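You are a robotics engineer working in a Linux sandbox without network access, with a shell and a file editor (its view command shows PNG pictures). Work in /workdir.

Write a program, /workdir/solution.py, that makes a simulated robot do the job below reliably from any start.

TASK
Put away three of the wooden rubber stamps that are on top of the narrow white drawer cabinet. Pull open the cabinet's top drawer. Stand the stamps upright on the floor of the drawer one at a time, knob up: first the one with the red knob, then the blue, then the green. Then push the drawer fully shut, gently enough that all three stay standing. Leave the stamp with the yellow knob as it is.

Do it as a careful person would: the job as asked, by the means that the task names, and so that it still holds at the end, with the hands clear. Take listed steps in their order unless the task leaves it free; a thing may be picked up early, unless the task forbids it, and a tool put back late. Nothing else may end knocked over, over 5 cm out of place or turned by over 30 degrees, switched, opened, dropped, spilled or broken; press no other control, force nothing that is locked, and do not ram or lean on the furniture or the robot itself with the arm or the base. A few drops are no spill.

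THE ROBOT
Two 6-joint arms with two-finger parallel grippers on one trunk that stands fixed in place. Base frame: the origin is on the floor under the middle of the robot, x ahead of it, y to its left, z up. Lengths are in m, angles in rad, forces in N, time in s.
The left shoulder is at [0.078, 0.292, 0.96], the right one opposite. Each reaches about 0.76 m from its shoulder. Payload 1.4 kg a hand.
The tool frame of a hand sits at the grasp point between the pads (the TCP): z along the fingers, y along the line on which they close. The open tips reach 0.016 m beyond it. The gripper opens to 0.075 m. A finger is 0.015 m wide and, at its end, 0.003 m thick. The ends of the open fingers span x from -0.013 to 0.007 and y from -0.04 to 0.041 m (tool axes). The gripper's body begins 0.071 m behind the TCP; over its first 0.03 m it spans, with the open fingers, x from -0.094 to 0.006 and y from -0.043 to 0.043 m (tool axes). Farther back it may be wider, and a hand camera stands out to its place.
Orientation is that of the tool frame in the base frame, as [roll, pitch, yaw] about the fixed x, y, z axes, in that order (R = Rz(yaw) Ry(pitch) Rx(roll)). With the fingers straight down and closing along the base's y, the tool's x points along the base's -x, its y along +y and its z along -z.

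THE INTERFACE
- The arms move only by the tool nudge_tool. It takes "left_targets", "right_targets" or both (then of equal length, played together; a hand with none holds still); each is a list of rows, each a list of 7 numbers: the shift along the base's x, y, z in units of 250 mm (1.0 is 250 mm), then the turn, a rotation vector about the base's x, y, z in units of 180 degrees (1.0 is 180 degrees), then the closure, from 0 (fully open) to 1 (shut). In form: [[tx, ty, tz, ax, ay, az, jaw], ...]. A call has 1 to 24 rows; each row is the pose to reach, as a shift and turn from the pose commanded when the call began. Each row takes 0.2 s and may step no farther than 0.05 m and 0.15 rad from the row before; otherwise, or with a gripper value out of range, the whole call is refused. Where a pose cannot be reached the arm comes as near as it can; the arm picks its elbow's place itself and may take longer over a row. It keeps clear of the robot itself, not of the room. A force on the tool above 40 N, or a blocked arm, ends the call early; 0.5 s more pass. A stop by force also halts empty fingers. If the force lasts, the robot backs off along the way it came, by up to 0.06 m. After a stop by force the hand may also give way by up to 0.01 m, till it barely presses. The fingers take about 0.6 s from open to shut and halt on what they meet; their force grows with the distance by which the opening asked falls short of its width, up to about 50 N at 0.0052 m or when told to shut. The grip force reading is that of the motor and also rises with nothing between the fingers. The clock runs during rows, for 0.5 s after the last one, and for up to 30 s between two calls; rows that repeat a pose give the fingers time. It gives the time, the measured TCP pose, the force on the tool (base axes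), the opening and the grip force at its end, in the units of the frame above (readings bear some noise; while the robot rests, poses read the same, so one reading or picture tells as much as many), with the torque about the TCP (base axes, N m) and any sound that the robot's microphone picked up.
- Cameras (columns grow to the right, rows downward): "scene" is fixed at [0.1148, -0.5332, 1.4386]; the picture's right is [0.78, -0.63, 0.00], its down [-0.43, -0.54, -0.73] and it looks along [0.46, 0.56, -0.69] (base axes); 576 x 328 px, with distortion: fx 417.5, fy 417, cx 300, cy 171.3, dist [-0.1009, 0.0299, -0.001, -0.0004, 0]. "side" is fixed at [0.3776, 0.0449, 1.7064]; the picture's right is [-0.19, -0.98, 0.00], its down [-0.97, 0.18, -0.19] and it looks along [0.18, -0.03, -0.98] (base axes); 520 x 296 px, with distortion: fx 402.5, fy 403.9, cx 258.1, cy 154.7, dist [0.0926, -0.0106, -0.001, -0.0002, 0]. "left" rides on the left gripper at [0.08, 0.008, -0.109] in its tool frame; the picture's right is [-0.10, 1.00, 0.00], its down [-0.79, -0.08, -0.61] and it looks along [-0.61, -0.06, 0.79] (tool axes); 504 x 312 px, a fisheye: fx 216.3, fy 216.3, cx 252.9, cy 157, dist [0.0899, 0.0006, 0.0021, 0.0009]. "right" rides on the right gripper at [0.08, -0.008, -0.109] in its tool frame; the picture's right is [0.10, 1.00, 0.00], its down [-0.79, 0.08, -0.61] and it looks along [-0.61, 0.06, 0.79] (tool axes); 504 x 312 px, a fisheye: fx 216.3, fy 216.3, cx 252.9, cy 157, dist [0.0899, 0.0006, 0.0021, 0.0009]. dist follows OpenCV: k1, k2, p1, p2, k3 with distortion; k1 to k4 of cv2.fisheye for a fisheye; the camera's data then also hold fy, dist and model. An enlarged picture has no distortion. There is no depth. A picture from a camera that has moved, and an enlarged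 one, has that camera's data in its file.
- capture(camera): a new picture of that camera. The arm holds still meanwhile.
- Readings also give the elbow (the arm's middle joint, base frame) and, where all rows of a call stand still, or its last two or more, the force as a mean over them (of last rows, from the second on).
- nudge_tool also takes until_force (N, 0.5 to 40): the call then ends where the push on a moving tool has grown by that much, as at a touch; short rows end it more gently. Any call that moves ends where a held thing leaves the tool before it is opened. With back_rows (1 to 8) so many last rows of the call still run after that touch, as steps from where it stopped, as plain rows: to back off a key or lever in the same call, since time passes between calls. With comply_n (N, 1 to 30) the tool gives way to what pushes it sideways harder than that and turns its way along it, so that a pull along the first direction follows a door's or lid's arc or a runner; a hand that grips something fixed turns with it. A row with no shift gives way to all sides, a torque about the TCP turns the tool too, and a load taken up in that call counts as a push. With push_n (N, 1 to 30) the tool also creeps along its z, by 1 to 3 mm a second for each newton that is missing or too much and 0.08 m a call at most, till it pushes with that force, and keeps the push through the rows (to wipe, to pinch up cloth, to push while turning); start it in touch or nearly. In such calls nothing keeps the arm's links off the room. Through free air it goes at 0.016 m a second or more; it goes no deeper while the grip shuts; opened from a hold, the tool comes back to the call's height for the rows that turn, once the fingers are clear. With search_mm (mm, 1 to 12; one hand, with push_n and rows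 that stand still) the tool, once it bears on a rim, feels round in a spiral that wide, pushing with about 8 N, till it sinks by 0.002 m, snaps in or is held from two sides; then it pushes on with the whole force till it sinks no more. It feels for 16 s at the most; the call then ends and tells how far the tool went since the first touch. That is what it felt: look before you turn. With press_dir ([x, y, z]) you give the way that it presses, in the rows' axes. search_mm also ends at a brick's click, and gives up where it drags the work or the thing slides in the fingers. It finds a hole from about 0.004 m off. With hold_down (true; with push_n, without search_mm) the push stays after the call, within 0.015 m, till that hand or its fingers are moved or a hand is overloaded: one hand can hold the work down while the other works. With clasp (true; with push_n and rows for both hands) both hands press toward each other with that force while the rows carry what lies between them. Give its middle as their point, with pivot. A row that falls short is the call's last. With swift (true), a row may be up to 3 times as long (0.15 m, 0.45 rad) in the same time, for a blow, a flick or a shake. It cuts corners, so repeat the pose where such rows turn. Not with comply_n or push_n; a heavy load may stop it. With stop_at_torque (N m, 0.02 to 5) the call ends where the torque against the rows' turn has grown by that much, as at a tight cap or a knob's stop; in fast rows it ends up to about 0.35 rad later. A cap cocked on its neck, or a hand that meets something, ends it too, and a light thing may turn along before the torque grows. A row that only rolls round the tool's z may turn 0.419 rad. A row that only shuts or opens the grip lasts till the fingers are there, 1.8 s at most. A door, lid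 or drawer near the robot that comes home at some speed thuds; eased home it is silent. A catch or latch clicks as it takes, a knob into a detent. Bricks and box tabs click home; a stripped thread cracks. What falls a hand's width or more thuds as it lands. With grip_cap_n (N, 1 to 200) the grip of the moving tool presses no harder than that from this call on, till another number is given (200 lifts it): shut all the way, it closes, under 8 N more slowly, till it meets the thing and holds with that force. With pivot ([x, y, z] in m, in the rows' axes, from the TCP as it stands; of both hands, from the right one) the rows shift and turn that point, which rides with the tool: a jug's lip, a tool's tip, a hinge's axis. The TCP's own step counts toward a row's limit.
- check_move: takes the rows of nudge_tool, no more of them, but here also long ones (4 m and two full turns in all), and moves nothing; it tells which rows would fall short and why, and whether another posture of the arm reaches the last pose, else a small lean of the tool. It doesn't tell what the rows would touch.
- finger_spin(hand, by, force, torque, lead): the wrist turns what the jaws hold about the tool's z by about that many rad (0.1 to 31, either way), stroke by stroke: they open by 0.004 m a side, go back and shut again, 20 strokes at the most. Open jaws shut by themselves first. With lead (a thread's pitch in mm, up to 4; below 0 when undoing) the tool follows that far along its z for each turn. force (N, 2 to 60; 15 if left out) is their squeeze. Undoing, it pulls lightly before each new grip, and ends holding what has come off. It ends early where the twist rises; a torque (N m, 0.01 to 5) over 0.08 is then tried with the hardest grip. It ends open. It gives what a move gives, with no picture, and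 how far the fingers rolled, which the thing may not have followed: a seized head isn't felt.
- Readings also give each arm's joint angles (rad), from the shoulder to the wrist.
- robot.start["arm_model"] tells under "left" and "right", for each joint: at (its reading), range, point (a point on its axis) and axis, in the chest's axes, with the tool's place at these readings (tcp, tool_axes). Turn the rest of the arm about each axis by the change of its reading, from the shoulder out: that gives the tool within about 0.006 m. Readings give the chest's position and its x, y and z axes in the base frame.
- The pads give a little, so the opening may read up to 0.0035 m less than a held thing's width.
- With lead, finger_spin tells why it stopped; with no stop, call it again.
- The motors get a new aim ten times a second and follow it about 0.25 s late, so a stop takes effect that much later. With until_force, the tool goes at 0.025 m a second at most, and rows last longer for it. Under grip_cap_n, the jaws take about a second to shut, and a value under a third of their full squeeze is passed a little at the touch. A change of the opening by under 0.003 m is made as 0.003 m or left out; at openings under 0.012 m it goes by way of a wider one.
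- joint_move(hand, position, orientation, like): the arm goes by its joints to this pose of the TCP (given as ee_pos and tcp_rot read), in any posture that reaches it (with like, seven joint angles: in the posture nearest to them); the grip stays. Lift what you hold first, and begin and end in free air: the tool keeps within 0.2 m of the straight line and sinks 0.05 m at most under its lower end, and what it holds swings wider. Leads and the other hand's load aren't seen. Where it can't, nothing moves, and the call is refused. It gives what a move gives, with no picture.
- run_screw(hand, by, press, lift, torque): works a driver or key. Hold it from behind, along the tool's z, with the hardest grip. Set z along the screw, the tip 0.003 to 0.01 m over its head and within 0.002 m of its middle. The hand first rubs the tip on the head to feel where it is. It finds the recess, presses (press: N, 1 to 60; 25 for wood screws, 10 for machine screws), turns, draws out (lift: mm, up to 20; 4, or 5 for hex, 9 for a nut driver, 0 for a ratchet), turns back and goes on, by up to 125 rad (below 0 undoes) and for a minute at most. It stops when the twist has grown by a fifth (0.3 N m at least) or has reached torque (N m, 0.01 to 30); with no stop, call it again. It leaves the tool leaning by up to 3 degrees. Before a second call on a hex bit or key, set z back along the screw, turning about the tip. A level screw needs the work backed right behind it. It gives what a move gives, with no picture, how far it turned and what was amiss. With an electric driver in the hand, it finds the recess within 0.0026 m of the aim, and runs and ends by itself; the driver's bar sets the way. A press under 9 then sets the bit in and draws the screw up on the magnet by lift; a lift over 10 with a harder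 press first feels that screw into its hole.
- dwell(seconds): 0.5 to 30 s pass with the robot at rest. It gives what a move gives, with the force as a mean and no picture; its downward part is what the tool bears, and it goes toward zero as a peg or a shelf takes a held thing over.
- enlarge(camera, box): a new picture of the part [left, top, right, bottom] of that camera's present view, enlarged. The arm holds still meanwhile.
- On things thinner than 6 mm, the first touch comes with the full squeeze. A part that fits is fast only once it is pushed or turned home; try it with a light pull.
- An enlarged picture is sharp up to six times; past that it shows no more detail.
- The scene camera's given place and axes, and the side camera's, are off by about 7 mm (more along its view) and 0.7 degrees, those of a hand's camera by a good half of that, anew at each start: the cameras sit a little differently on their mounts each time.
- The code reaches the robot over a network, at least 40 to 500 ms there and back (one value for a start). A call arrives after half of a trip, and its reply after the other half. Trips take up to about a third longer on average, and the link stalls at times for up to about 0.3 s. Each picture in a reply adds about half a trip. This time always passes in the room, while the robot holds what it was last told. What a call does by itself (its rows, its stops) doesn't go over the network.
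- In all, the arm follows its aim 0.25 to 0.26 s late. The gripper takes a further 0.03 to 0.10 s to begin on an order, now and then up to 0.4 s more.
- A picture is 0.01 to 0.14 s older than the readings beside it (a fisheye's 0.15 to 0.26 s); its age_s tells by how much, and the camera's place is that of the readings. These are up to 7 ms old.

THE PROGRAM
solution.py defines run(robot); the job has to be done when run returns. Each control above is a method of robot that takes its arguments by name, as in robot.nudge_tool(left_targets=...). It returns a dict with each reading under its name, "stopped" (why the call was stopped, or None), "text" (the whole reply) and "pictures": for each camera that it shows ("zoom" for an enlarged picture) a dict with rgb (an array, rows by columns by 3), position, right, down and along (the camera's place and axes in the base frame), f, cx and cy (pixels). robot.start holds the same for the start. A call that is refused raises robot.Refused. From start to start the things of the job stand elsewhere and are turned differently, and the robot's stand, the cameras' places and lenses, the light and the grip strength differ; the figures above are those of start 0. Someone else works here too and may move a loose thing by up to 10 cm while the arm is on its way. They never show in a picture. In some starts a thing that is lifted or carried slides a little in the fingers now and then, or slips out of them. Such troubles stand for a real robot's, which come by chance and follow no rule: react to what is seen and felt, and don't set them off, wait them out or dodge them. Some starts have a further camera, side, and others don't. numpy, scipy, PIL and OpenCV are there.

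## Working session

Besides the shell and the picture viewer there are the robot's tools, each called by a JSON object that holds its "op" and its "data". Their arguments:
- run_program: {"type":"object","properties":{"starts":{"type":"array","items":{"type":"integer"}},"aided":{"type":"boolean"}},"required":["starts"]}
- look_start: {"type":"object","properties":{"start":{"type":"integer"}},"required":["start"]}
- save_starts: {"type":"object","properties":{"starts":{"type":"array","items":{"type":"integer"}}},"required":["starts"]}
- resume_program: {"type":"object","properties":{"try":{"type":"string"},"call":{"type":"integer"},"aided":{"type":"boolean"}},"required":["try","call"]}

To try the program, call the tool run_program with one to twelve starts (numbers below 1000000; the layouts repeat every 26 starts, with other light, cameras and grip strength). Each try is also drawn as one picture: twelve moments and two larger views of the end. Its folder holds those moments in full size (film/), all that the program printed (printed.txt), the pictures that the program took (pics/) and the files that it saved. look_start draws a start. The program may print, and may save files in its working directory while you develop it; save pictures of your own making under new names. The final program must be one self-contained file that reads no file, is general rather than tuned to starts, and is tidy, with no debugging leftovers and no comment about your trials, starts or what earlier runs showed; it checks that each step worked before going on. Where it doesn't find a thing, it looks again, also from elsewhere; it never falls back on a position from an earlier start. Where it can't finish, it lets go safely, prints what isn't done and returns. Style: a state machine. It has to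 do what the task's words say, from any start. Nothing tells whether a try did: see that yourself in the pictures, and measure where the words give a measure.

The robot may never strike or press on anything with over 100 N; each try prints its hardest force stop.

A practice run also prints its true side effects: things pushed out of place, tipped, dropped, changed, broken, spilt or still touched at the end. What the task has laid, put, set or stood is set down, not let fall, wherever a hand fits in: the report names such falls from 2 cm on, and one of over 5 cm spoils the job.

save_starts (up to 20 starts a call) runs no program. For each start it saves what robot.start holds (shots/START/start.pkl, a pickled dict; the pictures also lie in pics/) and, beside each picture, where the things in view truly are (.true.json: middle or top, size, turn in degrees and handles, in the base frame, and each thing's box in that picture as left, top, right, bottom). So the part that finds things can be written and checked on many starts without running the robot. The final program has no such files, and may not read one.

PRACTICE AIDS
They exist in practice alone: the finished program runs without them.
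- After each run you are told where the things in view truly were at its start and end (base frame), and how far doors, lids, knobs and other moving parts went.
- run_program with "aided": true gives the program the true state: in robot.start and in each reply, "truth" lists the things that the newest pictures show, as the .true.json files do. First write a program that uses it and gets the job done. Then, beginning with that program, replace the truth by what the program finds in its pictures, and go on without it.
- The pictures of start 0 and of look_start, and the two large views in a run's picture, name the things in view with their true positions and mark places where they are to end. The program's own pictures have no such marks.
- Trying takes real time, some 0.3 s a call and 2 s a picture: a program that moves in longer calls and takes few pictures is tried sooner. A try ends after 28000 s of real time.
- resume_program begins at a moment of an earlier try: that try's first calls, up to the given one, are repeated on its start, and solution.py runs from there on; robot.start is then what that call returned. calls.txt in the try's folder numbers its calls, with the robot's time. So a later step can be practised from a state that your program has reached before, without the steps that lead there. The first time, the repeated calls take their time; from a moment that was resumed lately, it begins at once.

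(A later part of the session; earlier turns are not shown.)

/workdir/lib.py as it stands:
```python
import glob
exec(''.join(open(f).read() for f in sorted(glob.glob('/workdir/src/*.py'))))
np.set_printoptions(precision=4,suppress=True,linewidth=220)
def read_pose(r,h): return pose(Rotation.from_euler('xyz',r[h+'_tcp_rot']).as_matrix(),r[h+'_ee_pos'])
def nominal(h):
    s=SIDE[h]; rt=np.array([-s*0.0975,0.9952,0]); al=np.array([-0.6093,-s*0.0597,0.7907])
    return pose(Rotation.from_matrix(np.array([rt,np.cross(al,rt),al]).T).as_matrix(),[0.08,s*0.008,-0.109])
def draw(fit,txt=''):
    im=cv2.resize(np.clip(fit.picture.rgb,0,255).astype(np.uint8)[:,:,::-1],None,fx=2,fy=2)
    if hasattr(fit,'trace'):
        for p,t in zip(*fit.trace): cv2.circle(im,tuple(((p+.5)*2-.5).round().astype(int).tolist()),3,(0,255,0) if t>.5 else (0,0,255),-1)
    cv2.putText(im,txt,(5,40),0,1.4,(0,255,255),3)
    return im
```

View /workdir/runs/009_start1/film.png

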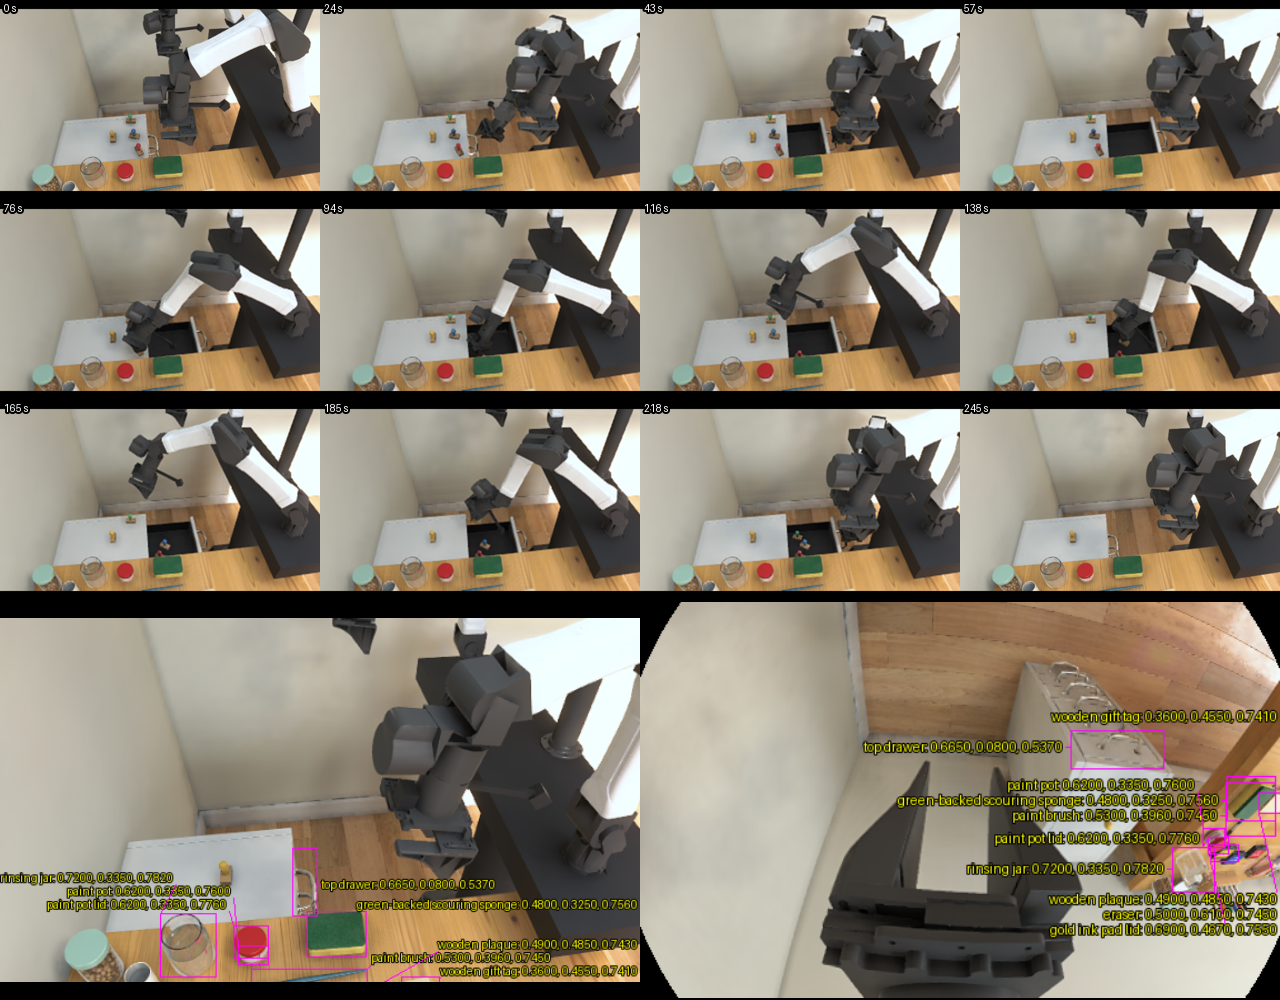

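```bash
cd /workdir; ls; wc -l src/*.py dev.py lib.py; cat src/a_head.py src/b_edges.py
```

```text
am1.py
am2.py
ba1.py
ba2.py
base.py
dev.py
ds.py
exp1.py
exp2.py
exp3.py
exp4.py
exp5.py
fing1.py
grid.py
k1.py
k2.py
k3.py
k4.py
kin.py
lib.py
mont.py
p1.py
pics
probe.py
reg.pkl
runs
shots
solution.py
src
start0
summ.py
t1.py
t2.py
t3.py
t4.py
t4.txt
t5.py
tp.py
tp1.txt
tp2.txt
v
  109 src/a_head.py
  290 src/b_edges.py
  167 src/c_knobs.py
  137 src/d_arm.py
  154 src/e_plan.py
  119 src/f_choose.py
  123 src/g_rig.py
  295 src/h_job.py
   47 dev.py
   13 lib.py
 1454 total
"""Put the red, blue and green stamps away in the top drawer of the white cabinet.

The joints read a centimetre and several degrees off, so every close move is guided by the
hand cameras: the cabinet's edges tell where the hand truly is, the knobs' outlines where the
stamps are. Places are given in the cabinet's frame unless a name says otherwise: its origin is
the middle of the top's front edge, x leads into the cabinet, y to the left and z up.
"""
from collections import Counter
from dataclasses import dataclass, replace
from itertools import product

import cv2
import numpy as np
from scipy.optimize import least_squares
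from scipy.spatial.transform import Rotation

HANDS = ("left", "right")
SIDE = {"left": 1, "right": -1}
ORDER = ("red", "blue", "green")
COLOURS = ORDER + ("yellow",)
UP = np.array([0.0, 0.0, 1.0])

# The cabinet and its top drawer.
HEIGHT, DEPTH, HALF_WIDTH, BOARD = 0.62, 0.40, 0.14, 0.022
FRONT_HALF_WIDTH, FRONT_THICK, FRONT_TOP, FRONT_BOTTOM = 0.1155, 0.018, -0.024, -0.116
DRAWER_PITCH, DRAWER_TRAVEL = 0.095, 0.315
TRAY_HALF_WIDTH, TRAY_WALL, TRAY_END, TRAY_RIM, TRAY_FLOOR = 0.10, 0.0035, 0.36, -0.0455, -0.104
BAR = np.array([-0.041, 0.0, -0.068])
BAR_RADIUS = 0.006

# A stamp: its block, the stem and the head of its knob as rings (height above the foot, radius),
# and the knobs' paints (hue, its tolerance, least chroma).
BLOCK_RADIUS, BLOCK_HEIGHT, HEAD_HEIGHT, HEAD_RADIUS = 0.026, 0.018, 0.0455, 0.0103
STEM_RINGS = [(0.018, 0.0066), (0.029, 0.0053)]
HEAD_RINGS = [(0.029, 0.0053), (0.038, 0.0088), (0.045, 0.0105), (0.053, 0.0082), (0.056, 0.004)]
PAINT = {"red": (356, 15, 0.27), "blue": (213, 18, 0.2), "green": (137, 45, 0.13),
         "yellow": (45, 8, 0.37)}

# The gripper.
FULL_OPENING = 0.075
FINGER_OUTLINE = np.array([
    [0.0060, 0.0216, -0.0463], [0.0058, 0.0077, -0.0127], [0.0056, 0.0050, 0.0026],
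    [0.0055, 0.0029, 0.0150], [0.0048, 0.0000, 0.0150], [-0.0068, 0.0000, 0.0137],
    [-0.0320, 0.0007, -0.0149]])


# ---------------------------------------------------------------- poses

def unit(v):
    return v / np.maximum(np.linalg.norm(v, axis=-1, keepdims=True), 1e-12)


def turn(rotvec):
    return cv2.Rodrigues(np.asarray(rotvec, float))[0]


def about(axis, angle):
    """Rotations about x (0), y (1) or z (2), for one angle or an array of them."""
    first, second = (axis + 1) % 3, (axis + 2) % 3
    matrix = np.zeros(np.shape(angle) + (3, 3))
    matrix[..., axis, axis] = 1
    matrix[..., first, first] = matrix[..., second, second] = np.cos(angle)
    matrix[..., second, first], matrix[..., first, second] = np.sin(angle), -np.sin(angle)
    return matrix


def pose(rotation, position):
    frame = np.zeros(np.broadcast_shapes(np.shape(rotation)[:-2], np.shape(position)[:-1]) + (4, 4))
    frame[..., :3, :3], frame[..., :3, 3], frame[..., 3, 3] = rotation, position, 1
    return frame


def inverse(frame):
    return pose(frame[:3, :3].T, -frame[:3, :3].T @ frame[:3, 3])


def apply(frame, points):
    """The points, given in the frame (or in each of many frames), in the outer frame."""
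    offset = frame[:3, 3] if frame.ndim == 2 else frame[..., None, :3, 3]
    return np.asarray(points) @ np.swapaxes(frame[..., :3, :3], -1, -2) + offset


def shifted(frame, shift):
    return pose(frame[..., :3, :3], frame[..., :3, 3] + shift)


def stepped(frame, step):
    """The frame shifted by step[:3] and turned about its own origin by step[3:6]."""
    return pose(turn(step[3:6]) @ frame[..., :3, :3], frame[..., :3, 3] + step[:3])


def step_between(start, end):
    rotvec = Rotation.from_matrix(end[:3, :3] @ start[:3, :3].T).as_rotvec()
    return np.r_[end[:3, 3] - start[:3, 3], rotvec]


def straight(start, end, stride):
    """Poses after `start` up to `end`, at most `stride` metres and three times as many radians apart."""
    step = step_between(start, end)
    count = int(max(np.linalg.norm(step[:3]), np.linalg.norm(step[3:]) / 3) / stride) + 1
    return np.array([stepped(start, step * share) for share in np.arange(1, count + 1) / count])


def spread(metres, degrees):
    return np.diag([metres ** 2] * 3 + [np.radians(degrees) ** 2] * 3)


def combinations(*choices):
    return [axis.ravel() for axis in np.meshgrid(*choices, indexing="ij")]


# ---------------------------------------------------------------- pictures and edges

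class Picture:
    """An enlarged, undistorted picture of a hand camera."""

    def __init__(self, data):
        self.rgb = np.asarray(data["rgb"], np.float32)
        self.f = float(data["f"])
        self.centre = np.array([data["cx"], data["cy"]], float)
        self.size = np.array(self.rgb.shape[1::-1])
        self.log = np.log(cv2.GaussianBlur(self.rgb, (0, 0), 0.7) + 25.0)
        self.hidden = np.zeros(self.rgb.shape[:2], np.uint8)

    def project(self, points):
        return points[..., :2] / np.maximum(points[..., 2:], 1e-3) * self.f + self.centre

    def rays(self, pixels):
        flat = (np.asarray(pixels, float) - self.centre) / self.f
        return unit(np.concatenate([flat, np.ones_like(flat[..., :1])], axis=-1))

    def shows(self, points):
        """Whether these points of the camera's frame are in the picture and not behind the hand."""
        pixels = self.project(points)
        inside = (points[..., 2] > 0.02) & np.all((pixels > 4) & (pixels < self.size - 5), axis=-1)
        at = np.where(inside[..., None], pixels, 0).astype(int)
        return inside & (self.hidden[at[..., 1], at[..., 0]] == 0)

    def hide(self, points):
        hull = cv2.convexHull(np.round(self.project(points)).astype(np.int32))
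        cv2.fillConvexPoly(self.hidden, hull, 1)
        cv2.polylines(self.hidden, [hull], True, 1, 7)

    def hide_gripper(self, mount, opening):
        to_camera = inverse(mount)
        for side in (-1, 1):
            finger = finger_points(FINGER_OUTLINE, side, opening)
            root = finger_points([[0.006, 0.028, -0.07], [-0.09, 0.002, -0.065]], side, opening)
            self.hide(apply(to_camera, finger[1:]))
            self.hide(apply(to_camera, np.vstack([finger[[0, 1, -1]], root])))
        body = [[x, y, z] for x in (0.004, -0.09) for y in (-0.05, 0.05) for z in (-0.064, -0.11)]
        self.hide(apply(to_camera, body))


def finger_points(points, side, opening):
    return np.asarray(points) * [1, side, 1] + [0, side * opening / 2, 0]


def sample(image, pixels):
    flat = np.asarray(pixels, np.float32)
    return cv2.remap(image, flat[..., 0], flat[..., 1], cv2.INTER_LINEAR,
                     borderMode=cv2.BORDER_REPLICATE)


STEP, GROOVE = 0, 1


@dataclass
class Edges:
    """Points on a model's edges: a STEP parts two faces, a GROOVE is a thin dark line."""
    points: np.ndarray
    tangents: np.ndarray
    kinds: np.ndarray
    slides: np.ndarray
    lines: np.ndarray

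    @staticmethod
    def along(lines, spacing):
        parts = []
        for number, (start, end, kind, slides) in enumerate(lines):
            start, end = np.array(start, float), np.array(end, float)
            count = max(2, int(np.linalg.norm(end - start) / spacing))
            points = start + (np.arange(count)[:, None] + 0.5) / count * (end - start)
            parts.append((points, np.tile(unit(end - start), (count, 1)), np.full(count, kind),
                          np.full(count, slides), np.full(count, number)))
        return Edges(*map(np.concatenate, zip(*parts)))

    def subset(self, keep):
        return Edges(self.points[keep], self.tangents[keep], self.kinds[keep], self.slides[keep],
                     self.lines[keep])


def edge_profiles(picture, pixels, normals, kinds, reach):
    """How much each pixel up to `reach` along each normal looks like its edge, from 0 to 1."""
    pad = 7
    offsets = np.arange(-reach - pad, reach + pad + 1.0)
    centres = pixels[:, None] + offsets[:, None] * normals[:, None]
    sideways = (normals[:, ::-1] * [1, -1])[:, None]
    strip = sum(sample(picture.log, centres + k * sideways) for k in (-3, -1.5, 0, 1.5, 3)) / 5

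    def at(image, offset):
        return image[:, pad + offset:image.shape[1] - pad + offset]

    grey = strip.mean(axis=2)
    sharp = np.linalg.norm(at(strip, 1) - at(strip, -1), axis=2)
    broad = np.linalg.norm(at(strip, 3) - at(strip, -3), axis=2)
    step = 0.6 * np.minimum(sharp, 0.1 * sharp + broad)
    groove = np.max([np.minimum(at(grey, w), at(grey, -w)) - at(grey, 0) for w in (2, 4, 6)], axis=0)
    strength = np.maximum(np.where(kinds[:, None] == GROOVE, groove, step), 0)
    warmth = strip[..., 0] - strip[..., 2]
    off_wood = np.clip((0.55 - np.minimum(at(warmth, 4), at(warmth, -4))) / 0.2, 0.2, 1)
    inner = at(centres, 0)
    free = np.all((inner >= 1) & (inner < picture.size - 2), axis=2)
    free &= sample(picture.hidden, inner) == 0
    return strength, np.where(free, off_wood * strength / (strength + 0.035), 0.25)


class EdgeFit:
    """Fits a frame, which carries the camera at `mount`, so that a model's edges meet the picture's.

    The unknowns are the frame's shift, its turn and the drawer's slide.
    """

    def __init__(self, picture, mount, frame, slide, cov, model, slack):
        self.picture, self.mount, self.model, self.slack = picture, mount, model, slack
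        self.frame, self.slide = frame, slide
        self.prior, self.cov = cov, cov
        self.change = np.zeros(7)
        self.support = 0.0
        self.count = 0

    def state(self):
        return stepped(self.frame, self.change), self.slide + self.change[6]

    def linearise(self):
        frame, slide = self.state()
        camera = frame @ self.mount
        edges = self.model(camera[:3, 3], slide)
        edges = edges.subset(self.picture.shows(apply(inverse(camera), edges.points)))
        local = apply(inverse(camera), edges.points)
        pixels = self.picture.project(local)
        run = self.picture.project(local + 1e-3 * edges.tangents @ camera[:3, :3]) - pixels
        normals = unit(run)[:, ::-1] * [1, -1]
        scale = self.picture.f / local[:, 2:]
        lean = -np.sum(normals * local[:, :2], axis=1, keepdims=True) / local[:, 2:]
        gain = (scale * np.hstack([normals, lean])) @ camera[:3, :3].T
        jacobian = np.hstack([-gain, np.cross(gain, edges.points - frame[:3, 3]),
                              -gain[:, :1] * edges.slides[:, None]])
        travelled = np.cumsum(np.minimum(np.linalg.norm(np.diff(pixels, axis=0), axis=1), 7))
        keep = np.flatnonzero(np.diff(np.r_[-1, 0, travelled // 7]) > 0)[:len(pixels)]
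        return edges.subset(keep), pixels[keep], normals[keep], jacobian[keep], scale[keep, 0]

    def search(self, rng):
        """Anneal a swarm of guesses over the prior, for a start within a pixel or two."""
        edges, pixels, normals, jacobian, _ = self.linearise()
        if len(pixels) < 12:
            return
        root = np.linalg.cholesky(self.prior)
        gain = jacobian @ root
        typical = np.sqrt(np.mean(np.sum(gain ** 2, axis=1)))
        reach = int(np.clip(3.5 * typical, 8, 110))
        _, likeness = edge_profiles(self.picture, pixels, normals, edges.kinds, reach)
        likeness = likeness.astype(np.float32)
        here = np.linalg.solve(root, self.change)
        swarm = rng.standard_normal((12000, 7)) * 1.2 - here
        swarm[0] = 0
        rows = np.arange(len(pixels))
        curvature = gain.T @ gain / len(pixels)
        for blur in np.geomspace(max(typical / 4, 1.5), 1.0, 9):
            wide = cv2.dilate(likeness, np.ones((1, 2 * int(blur * 0.7) + 1)))
            wide = cv2.GaussianBlur(wide, (0, 1), blur * 0.7)
            columns = np.clip(np.rint(swarm @ gain.T).astype(int) + reach, 0, 2 * reach)
            score = wide[rows, columns].sum(axis=1) - 0.5 * np.sum((swarm + here) ** 2, axis=1)
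            best = swarm[np.argsort(-score)[:120]]
            jitter = np.linalg.cholesky(np.linalg.inv(curvature / (0.35 * blur) ** 2 + 6 * np.eye(7)))
            swarm = np.vstack([best, np.repeat(best, 30, axis=0)
                               + rng.standard_normal((30 * len(best), 7)) @ jitter.T])
        self.change += root @ best[0]

    def refine(self):
        for reach in (5, 4, 3, 3):
            edges, pixels, normals, jacobian, scale = self.linearise()
            self.count = len(pixels)
            if self.count < 12:
                self.support = 0.0
                return
            strength, likeness = edge_profiles(self.picture, pixels, normals, edges.kinds, reach)
            rows = np.arange(self.count)
            nearness = np.exp(-0.5 * (np.arange(-reach, reach + 1) / reach) ** 2)
            peak = np.argmax(strength * nearness, axis=1)
            inner = np.clip(peak, 1, 2 * reach - 1)
            before, top, after = (strength[rows, inner + k] for k in (-1, 0, 1))
            offset = inner - reach + np.clip(
                0.5 * (before - after) / np.minimum(before - 2 * top + after, -1e-6), -1, 1)
            trust = np.clip((likeness[rows, inner] - 0.25) / 0.3, 0, 1) * (peak == inner)
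            share = np.minimum(1, 3 / np.bincount(edges.lines)[edges.lines])
            sigma = np.hypot(0.5, self.slack * scale * np.where(edges.kinds == GROOVE, 1.5, 1))
            step = np.zeros(7)
            for _ in range(6):
                miss = (offset - jacobian @ step) / sigma
                weight = trust * share / sigma ** 2 / (1 + (miss / 1.5) ** 2) ** 2
                information = jacobian.T @ (jacobian * weight[:, None]) + np.linalg.inv(self.prior)
                step = np.linalg.solve(information, jacobian.T @ (weight * offset)
                                       - np.linalg.solve(self.prior, self.change))
            self.change += step
            self.cov = np.linalg.inv(information)
            self.support = float(np.mean(trust * (np.abs(miss) < 2)))
            self.trace = pixels, trust * (np.abs(miss) < 2)

    def run(self):
        rng = np.random.default_rng(0)
        self.search(rng)
        self.search(rng)
        self.refine()
        return self


def blocked(eye, points, boxes):
    """Whether any of the boxes (low corner, high corner) stands between the eye and each point."""
    rays = points - eye
    rays = np.where(np.abs(rays) < 1e-9, 1e-9, rays)
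    hit = np.zeros(len(points), bool)
    for low, high in boxes:
        first, last = (np.add(low, 2e-4) - eye) / rays, (np.subtract(high, 2e-4) - eye) / rays
        enter = np.minimum(first, last).max(axis=1)
        hit |= (enter < np.maximum(first, last).min(axis=1)) & (enter < 1) & (enter > 0)
    return hit


def cabinet_boxes(slide):
    """The solid parts of the cabinet, with the top drawer pulled out by `slide`."""
    inner, outer = HALF_WIDTH - BOARD, TRAY_HALF_WIDTH + TRAY_WALL
    boxes = [((0, -HALF_WIDTH, -BOARD), (DEPTH, HALF_WIDTH, 0)),
             ((0, inner, -HEIGHT), (DEPTH, HALF_WIDTH, 0)),
             ((0, -HALF_WIDTH, -HEIGHT), (DEPTH, -inner, 0)),
             ((0, -HALF_WIDTH, -HEIGHT), (DEPTH, HALF_WIDTH, FRONT_BOTTOM)),
             ((-slide, -FRONT_HALF_WIDTH, FRONT_BOTTOM), (FRONT_THICK - slide, FRONT_HALF_WIDTH, FRONT_TOP)),
             ((-slide, TRAY_HALF_WIDTH, TRAY_FLOOR), (TRAY_END - slide, outer, TRAY_RIM)),
             ((-slide, -outer, TRAY_FLOOR), (TRAY_END - slide, -TRAY_HALF_WIDTH, TRAY_RIM)),
             ((-slide, -outer, TRAY_FLOOR - 0.008), (TRAY_END - slide, outer, TRAY_FLOOR))]
    return boxes


def cabinet_lines(ajar):
    inner, gap = HALF_WIDTH - BOARD, HALF_WIDTH - BOARD - 0.001
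    lines = [((0, -HALF_WIDTH, 0), (0, HALF_WIDTH, 0), STEP, 0),
             ((DEPTH, -HALF_WIDTH, 0), (DEPTH, HALF_WIDTH, 0), STEP, 0)]
    for side in (-1, 1):
        outer = side * HALF_WIDTH
        lines += [((0, outer, 0), (DEPTH, outer, 0), STEP, 0),
                  ((0, side * inner, 0), (DEPTH, side * inner, 0), GROOVE, 0),
                  ((0, outer, 0), (0, outer, -0.55), STEP, 0),
                  ((0, side * gap, FRONT_BOTTOM if ajar else FRONT_TOP), (0, side * gap, -0.5), GROOVE, 0)]
    for level in range(2 if ajar else 1, 4):
        z = -BOARD - level * DRAWER_PITCH
        lines.append(((0, -gap, z), (0, gap, z), GROOVE, 0))
    if not ajar:
        return lines + [((0, -gap, -BOARD), (0, gap, -BOARD), GROOVE, 0)]
    half = FRONT_HALF_WIDTH
    lines += [((0, -inner, -BOARD), (0, inner, -BOARD), STEP, 0),
              ((0, -half, FRONT_TOP), (0, half, FRONT_TOP), STEP, 1),
              ((0, -half, FRONT_BOTTOM), (0, half, FRONT_BOTTOM), STEP, 1),
              ((FRONT_THICK, -half, FRONT_TOP), (FRONT_THICK, half, FRONT_TOP), STEP, 1)]
    for side in (-1, 1):
        rim, foot = side * (TRAY_HALF_WIDTH + TRAY_WALL), side * TRAY_HALF_WIDTH
        lines += [((0, side * inner, -BOARD), (0, side * inner, FRONT_BOTTOM), STEP, 0),
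                  ((0, side * half, FRONT_TOP), (0, side * half, FRONT_BOTTOM), STEP, 1),
                  ((0, side * half, FRONT_TOP), (FRONT_THICK, side * half, FRONT_TOP), STEP, 1),
                  ((FRONT_THICK, rim, TRAY_RIM), (0.28, rim, TRAY_RIM), STEP, 1),
                  ((FRONT_THICK, foot, TRAY_FLOOR), (TRAY_END, foot, TRAY_FLOOR), STEP, 1)]
    return lines


def cabinet_model(ajar):
    edges = Edges.along(cabinet_lines(ajar), 0.004)

    def visible(eye, slide):
        slide = slide if ajar else 0.0
        moved = edges.subset(slice(None))
        moved.points = edges.points - np.outer(edges.slides, [slide, 0, 0])
        return moved.subset(~blocked(eye, moved.points, cabinet_boxes(slide)))
    return visible


def with_slide(cov, sigma):
    full = np.zeros((7, 7))
    full[:6, :6], full[6, 6] = cov, sigma ** 2
    return full


def fit_mount(picture, mount, opening):
    """Where the camera truly sits on the hand, from the outline of the fingers."""
    lines = []
    for side in (-1, 1):
        corners = finger_points(FINGER_OUTLINE, side, opening)
        lines += [(start, end, STEP, 0) for start, end in zip(corners, corners[1:])]
    edges = Edges.along(lines, 0.001)
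    return EdgeFit(picture, np.eye(4), mount, 0.0, with_slide(spread(0.004, 0.4), 1e-4),
                   lambda eye, slide: edges, 0.0001).run()
```

```bash
cd /workdir; cat src/g_rig.py src/h_job.py
```

```text
# ---------------------------------------------------------------- driving the robot

VIEW_BOX = [120, 0, 386, 266]
ROWS_PER_CALL = 24


class Stuck(Exception):
    """The job cannot go on."""


class Rig:
    """The robot's hands and their cameras, addressed by true poses in the cabinet's frame."""

    def __init__(self, robot):
        self.robot, self.readings = robot, robot.start
        arms = {hand: Arm(robot.start["arm_model"][hand], robot.start["chest position"]) for hand in HANDS}
        self.belief = Belief(arms, {hand: self.reading(hand) for hand in HANDS})
        self.closure = dict.fromkeys(HANDS, 0.0)
        self.mounts, self.mount_support = {}, dict.fromkeys(HANDS, 0.0)
        for hand in HANDS:
            data = robot.start["pictures"][hand]
            axes = Rotation.from_matrix(np.transpose([data["right"], data["down"], data["along"]]))
            self.mounts[hand] = inverse(self.reading(hand)) @ pose(axes.as_matrix(), data["position"])
        self.given_mounts = dict(self.mounts)

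    def reading(self, hand):
        rotation = Rotation.from_euler("xyz", self.readings[hand + "_tcp_rot"])
        return pose(rotation.as_matrix(), self.readings[hand + "_ee_pos"])

    def pose(self, hand):
        return self.belief.true_pose(hand, self.reading(hand))

    def opening(self, hand):
        return self.readings[hand + "_gripper_width"]

    def nudge(self, hand, steps, **options):
        """One call, whose rows are steps from the pose last commanded; False if it was stopped."""
        before = self.reading(hand)
        scale = [0.25] * 3 + [np.pi] * 3
        rows = [[*(np.asarray(step) / scale).tolist(), self.closure[hand]] for step in steps]
        self.readings = self.robot.nudge_tool(**{hand + "_targets": rows}, **options)
        self.belief.moved(hand, step_between(before, self.reading(hand)))
        return not self.readings["stopped"]

    def follow(self, hand, readings, **options):
        """Pass through these poses of the base frame, one in each row."""
        start = self.reading(hand)
        for part in np.array_split(readings, -(-len(readings) // ROWS_PER_CALL)):
            if not self.nudge(hand, [step_between(start, goal) for goal in part], **options):
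                return False
            start = part[-1]
        return True

    def play(self, hand, frames, **options):
        return self.follow(hand, self.belief.reading_for(hand, np.asarray(frames)), **options)

    def move(self, hand, goal, stride=0.03, within=None):
        """Go straight to a pose and, with `within`, make up for the joints' sag until that near."""
        for _ in range(1 if within is None else 4):
            if not self.play(hand, straight(self.pose(hand), goal, stride)):
                return False
            miss = step_between(self.pose(hand), goal)
            if within is None or np.linalg.norm(miss * [1, 1, 1, 0.05, 0.05, 0.05]) < within:
                break
        return True

    def set_opening(self, hand, opening, **options):
        closure = float(1 - opening / FULL_OPENING)
        if closure != self.closure[hand] or options:
            self.closure[hand] = closure
            self.nudge(hand, np.zeros((2, 6)), **options)

    def grip(self, hand, force):
        """Shut the fingers with that force, and give the width they stop at."""
        self.set_opening(hand, 0.0, grip_cap_n=force)
        return self.opening(hand)

    def picture(self, hand):
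        """A new picture, with the camera's mount gauged on the fingers while it is still unsure."""
        picture = Picture(self.robot.enlarge(camera=hand, box=VIEW_BOX)["pictures"]["zoom"])
        if self.mount_support[hand] < 0.85 and self.closure[hand] == 0:
            fit = fit_mount(picture, self.given_mounts[hand], self.opening(hand))
            if fit.support > max(self.mount_support[hand], 0.5):
                self.mounts[hand], self.mount_support[hand] = fit.state()[0], fit.support
        picture.hide_gripper(self.mounts[hand], self.opening(hand))
        return picture

    def fit_cabinet(self, hand, picture, ajar):
        return EdgeFit(picture, self.mounts[hand], self.pose(hand), self.belief.slide,
                       self.belief.doubt(hand, self.reading(hand)), cabinet_model(ajar), 0.0005).run()

    def accept(self, hand, fit):
        surprise = fit.change @ np.linalg.solve(fit.prior, fit.change)
        if fit.count < 25 or fit.support < 0.42 or surprise > 40:
            return False
        self.belief.observe(hand, self.reading(hand), *fit.state(), fit.cov)
        return True

    def look(self, hand):
        """Take a picture and correct the hand's pose by it; `placed` tells whether the cabinet showed."""
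        picture = self.picture(hand)
        placed = self.accept(hand, self.fit_cabinet(hand, picture, self.belief.slide > 0.01))
        paints = Paints(picture, self.pose(hand) @ self.mounts[hand])
        paints.placed = placed
        return paints

    def search_cabinet(self, hand):
        """Try places for the cabinet all over the floor ahead, and keep the one that fits the picture."""
        picture = self.picture(hand)

        def attempt(place):
            self.belief.assume(Belief.PLACE, [*place, HEIGHT, 0], [0.02, 0.02, 0.002, 0.05])
            return self.fit_cabinet(hand, picture, ajar=False)

        def worth(fit):
            return fit.support * min(fit.count / 200, 1)

        place = max(product(np.arange(0.5, 0.71, 0.05), np.arange(-0.12, 0.19, 0.05)),
                    key=lambda guess: worth(attempt(guess)))
        fit = attempt(place)
        return worth(fit) > 0.62 and self.accept(hand, fit)


# ---------------------------------------------------------------- the job

LOOKOUTS = [("right", (0.42, -0.05, 0.90), 10, 20), ("left", (0.42, 0.05, 0.90), -10, 20),
            ("right", (0.38, -0.15, 0.96), 0, 20), ("left", (0.40, 0.12, 0.97), 0, 25)]
PARKING = (0.33, 0.33, 0.95)
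TOP_FRONT = np.array([0.06, 0.0, 0.03])
DRAWER_BACK = np.array([-0.07, 0.0, -0.075])
KNOB_FORCE, CATCH_FORCE, HAUL_FORCE = 18, 45, 14
LIFT, HOVER = 0.017, 0.013


class Job:
    """A state machine: each state is a method that acts, checks the outcome and returns the next state."""

    def __init__(self, robot):
        self.rig = Rig(robot)
        self.belief = self.rig.belief
        self.stamps = {}
        self.stowed = []
        self.hand = None
        self.parked = set()
        self.haul = None
        self.held = None
        self.goal = None
        self.shut = False
        self.visits = Counter()

    @property
    def colour(self):
        """The stamp whose turn it is, or None."""
        return next((colour for colour in ORDER if colour not in self.stowed), None)

    @property
    def others(self):
        return [stamp for colour, stamp in self.stamps.items() if colour != self.colour]

    def run(self):
        state = self.find_cabinet
        try:
            while state is not None:
                self.visits[state.__name__, self.colour] += 1
                if self.visits[state.__name__, self.colour] > 9:
                    raise Stuck(f"'{state.__name__.replace('_', ' ')}' keeps failing")
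                state = state()
        except (Stuck, self.rig.robot.Refused) as reason:
            self.give_up(reason)

    # Moves and looks that the states share.

    def space(self, opening=None):
        opening = self.rig.opening(self.hand) if opening is None else opening
        stamps = list(self.stamps.values()) if self.held is None else self.others
        return Space(self.belief, self.hand, opening, stamps, self.held)

    def travel(self, goal, margin=0.03, stride=0.033):
        corners = self.space().route(self.rig.pose(self.hand), goal, margin)
        if corners is None:
            raise Stuck("there is no free way for the hand")
        return all(self.rig.move(self.hand, corner, stride) for corner in corners)

    def to_base_pose(self, hand, place, heading, tilt):
        """Go to a pose of the base frame, high over the furniture."""
        goal = pose(aim(np.radians(heading), np.radians(tilt)), place)
        if not self.rig.follow(hand, straight(self.rig.reading(hand), goal, 0.04)):
            raise Stuck("the arm met something")

    def park(self, hand):
        if hand == self.hand:
            here = self.rig.pose(hand)
            if here[2, 3] < 0.2:
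                above = pose(aim(-0.3 * SIDE[hand], 0.4), [-0.14, 0.06 * SIDE[hand], 0.26])
                self.travel(above)
            self.hand = None
        if hand not in self.parked:
            self.to_base_pose(hand, np.multiply(PARKING, [1, SIDE[hand], 1]), 0, 10)
            self.parked.add(hand)

    def use(self, hand):
        self.park(HANDS[1 - HANDS.index(hand)])
        self.parked.discard(hand)
        self.hand = hand

    def survey(self, target, variant=0):
        """Look at a place from above, and note every stamp that shows well; give their colours."""
        self.rig.set_opening(self.hand, FULL_OPENING if self.rig.pose(self.hand)[2, 3] > 0.1
                             else self.rig.opening(self.hand))
        vantage = choose_vantage(self.space(FULL_OPENING), self.rig.mounts[self.hand], target, 0.27, variant)
        if vantage is None or not self.travel(vantage):
            return set()
        self.rig.set_opening(self.hand, FULL_OPENING)
        paints = self.rig.look(self.hand)
        seen = set()
        for colour in COLOURS if paints.placed else ():
            stamp = resting_stamp(paints.blobs(colour), self.belief.slide, may_lie=colour in ORDER)
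            if stamp is not None and stamp.sigma < 0.006 and (stamp.match > 0.8 or colour not in ORDER):
                self.stamps[colour] = stamp
                seen.add(colour)
        return seen

    def let_go_of_bar(self):
        self.rig.set_opening(self.hand, BAR_OPENING)
        self.rig.move(self.hand, backed(self.rig.pose(self.hand), 0.05, 1), 0.015)

    def note_slide(self):
        """The slide that follows from where the hand holds the handle."""
        slide = self.goal[0, 3] + self.grip_slide - self.rig.pose(self.hand)[0, 3]
        self.belief.assume(Belief.SLIDE, slide, 0.004)

    def holds_bar(self):
        return 0.006 < self.rig.opening(self.hand) < 0.017

    def holds_knob(self):
        return 0.013 < self.rig.opening(self.hand) < 0.025

    # The states.

    def find_cabinet(self):
        for hand in HANDS:
            self.rig.picture(hand)
        for hand, *view in LOOKOUTS:
            self.use(hand)
            self.to_base_pose(hand, *view)
            if self.rig.search_cabinet(hand):
                return self.find_stamps
            self.hand = None
        raise Stuck("the cabinet was not found")

    def find_stamps(self):
        for variant in range(3):
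            self.survey(TOP_FRONT, variant)
            if all(colour in self.stamps for colour in ORDER):
                break
        self.haul = choose_haul(self.belief, list(self.stamps.values()), np.arange(0.2, 0.291, 0.01))
        if self.haul is None:
            raise Stuck("the drawer's handle is out of reach")
        return self.take_handle

    def take_handle(self):
        rig, (hand, lean, pitches) = self.rig, self.haul

        def on_bar():
            return bar_path(hand, lean, pitches, [self.belief.slide])[0]

        self.use(hand)
        rig.set_opening(hand, BAR_OPENING)
        self.travel(backed(on_bar(), 0.07, 1))
        rig.look(hand)
        rig.move(hand, backed(on_bar(), 0.03, 1), 0.015, within=0.004)
        rig.look(hand)
        if rig.move(hand, on_bar(), 0.008, within=0.003):
            rig.grip(hand, HAUL_FORCE if self.belief.slide > 0.01 else CATCH_FORCE)
            if self.holds_bar():
                self.goal, self.grip_slide = rig.pose(hand), self.belief.slide
                return self.pull_drawer if self.colour else self.push_drawer
        self.let_go_of_bar()
        return self.take_handle

    def haul_to(self, slide, stride, **options):
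        """Move the held handle to that slide, from where the hand has hold of it."""
        hand, lean, pitches = self.haul
        count = int(abs(slide - self.belief.slide) / stride) + 1
        slides = np.linspace(self.belief.slide, slide, count + 1)
        frames = bar_path(hand, lean, pitches, slides)
        offset = self.rig.pose(hand)[:3, 3] - frames[0, :3, 3]
        done = self.rig.play(hand, shifted(frames[1:], offset), **options)
        self.note_slide()
        return done

    def pull_drawer(self):
        width = self.haul[2][0][1]
        for _ in range(6):
            if self.belief.slide > 0.015 or not self.holds_bar():
                break
            self.haul_to(self.belief.slide + 0.01, 0.004)
        if self.belief.slide > 0.015 and self.holds_bar():
            self.haul_to(width - 0.03, 0.014, grip_cap_n=HAUL_FORCE)
            self.haul_to(width, 0.008)
        opened = self.holds_bar() and self.belief.slide > width - 0.025
        self.let_go_of_bar()
        return self.locate if opened else self.take_handle

    def locate(self):
        """Find the stamp whose turn it is: where it was last, then all over the top and the drawer."""
        colour = self.colour
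        last = self.stamps.get(colour)
        places = [TOP_FRONT, DRAWER_BACK, TOP_FRONT + [0.12, 0, 0], DRAWER_BACK - [0.09, 0, 0]]
        looks = [(place, variant) for variant in range(3) for place in places]
        if last is not None:
            looks.insert(0, (last.head - 0.015 * last.axis, 0))
            if not last.in_drawer and last.upright:
                self.use((choose_pick(self.belief, colour, last, self.others) or [self.hand])[0])
        for place, variant in looks:
            if colour in self.survey(place, variant):
                break
        else:
            raise Stuck(f"the {colour} stamp was not found")
        stamp = self.stamps[colour]
        if stamp.upright and stamp.in_drawer:
            self.stowed.append(colour)
            return self.locate if self.colour else self.take_handle
        if not stamp.upright:
            raise Stuck(f"the {colour} stamp lies on its side")
        return self.approach

    def approach(self):
        rig, colour = self.rig, self.colour
        stamp = self.stamps[colour]
        choice = choose_pick(self.belief, colour, stamp, self.others)
        if choice is None:
            raise Stuck(f"the {colour} stamp is out of reach")
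        hand, grasp = choice
        if hand != self.hand:
            self.use(hand)
            self.survey(stamp.head)
            return self.approach
        rig.set_opening(hand, PICK_OPENING)
        self.travel(backed(grasp, 0.06, 0.5), margin=0.025)
        if knob_near(rig.look(hand).blobs(colour), stamp, 0.003) is None:
            return self.locate
        rig.move(hand, backed(grasp, 0.025, 0.5), 0.012, within=0.004)
        if rig.move(hand, grasp, 0.008, within=0.002):
            seen = knob_near(rig.look(hand).blobs(colour), stamp, 0.003)
            if seen is not None:
                self.stamps[colour] = replace(stamp, head=seen.head)
                self.goal = shifted(grasp, seen.head - stamp.head)
                return self.grasp
        rig.move(hand, backed(grasp, 0.06, 0.5), 0.015)
        return self.locate

    def grasp(self):
        rig, hand, stamp = self.rig, self.hand, self.stamps[self.colour]
        for _ in range(3):
            miss = apply(inverse(rig.pose(hand)), stamp.head) - GRIP_POINT
            if abs(miss[1]) < 0.0015 and np.linalg.norm(miss) < 0.004:
                break
            rig.move(hand, self.goal, 0.008)
        here = rig.pose(hand)
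        rig.grip(hand, KNOB_FORCE)
        if not self.holds_knob():
            return self.back_off
        self.held = Stamp(apply(inverse(here), stamp.head) * [1, 0, 1], stamp.axis @ here[:3, :3])
        rig.move(hand, shifted(here, LIFT * UP), 0.008, within=0.005)
        return self.carry if self.holds_knob() else self.back_off

    def carry(self):
        rig, hand = self.rig, self.hand
        self.goal = choose_place(Space(self.belief, hand, RELEASE_OPENING, self.others), self.colour, self.held)
        if self.goal is None:
            raise Stuck(f"there is no place for the {self.colour} stamp")
        self.travel(shifted(self.goal, 2 * HOVER * UP), margin=0.013, stride=0.016)
        return self.set_down if self.holds_knob() else self.back_off

    def set_down(self):
        rig, hand = self.rig, self.hand
        rig.look(hand)
        rig.move(hand, shifted(self.goal, HOVER * UP), 0.006, within=0.003)
        for _ in range(3):
            rig.move(hand, shifted(self.goal, -0.002 * UP), 0.003)
            if rig.pose(hand)[2, 3] < self.goal[2, 3] + 0.0005:
                break
        if self.holds_knob():
            self.stamps[self.colour] = Stamp(apply(self.goal, self.held.head), UP)
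        return self.back_off

    def back_off(self):
        """Open the fingers and draw them clear of the knob."""
        rig, hand = self.rig, self.hand
        rig.set_opening(hand, RELEASE_OPENING)
        self.held = None
        rig.move(hand, shifted(rig.pose(hand), 0.04 * UP), 0.01)
        return self.locate

    def push_drawer(self):
        self.haul_to(0.03, 0.01)
        self.haul_to(0.012, 0.004, grip_cap_n=CATCH_FORCE)
        for _ in range(3):
            self.haul_to(self.belief.slide - 0.008, 0.002, until_force=22)
        self.belief.assume(Belief.SLIDE, 0.0, 1e-4)
        self.let_go_of_bar()
        self.shut = True
        return self.finish

    def finish(self):
        for hand in sorted(HANDS, key=lambda hand: hand != self.hand):
            self.park(hand)
        print("The red, blue and green stamps stand in the top drawer, and it is shut.")

    def give_up(self, reason):
        print(f"Stopped: {reason}.")


def run(robot):
    Job(robot).run()
```

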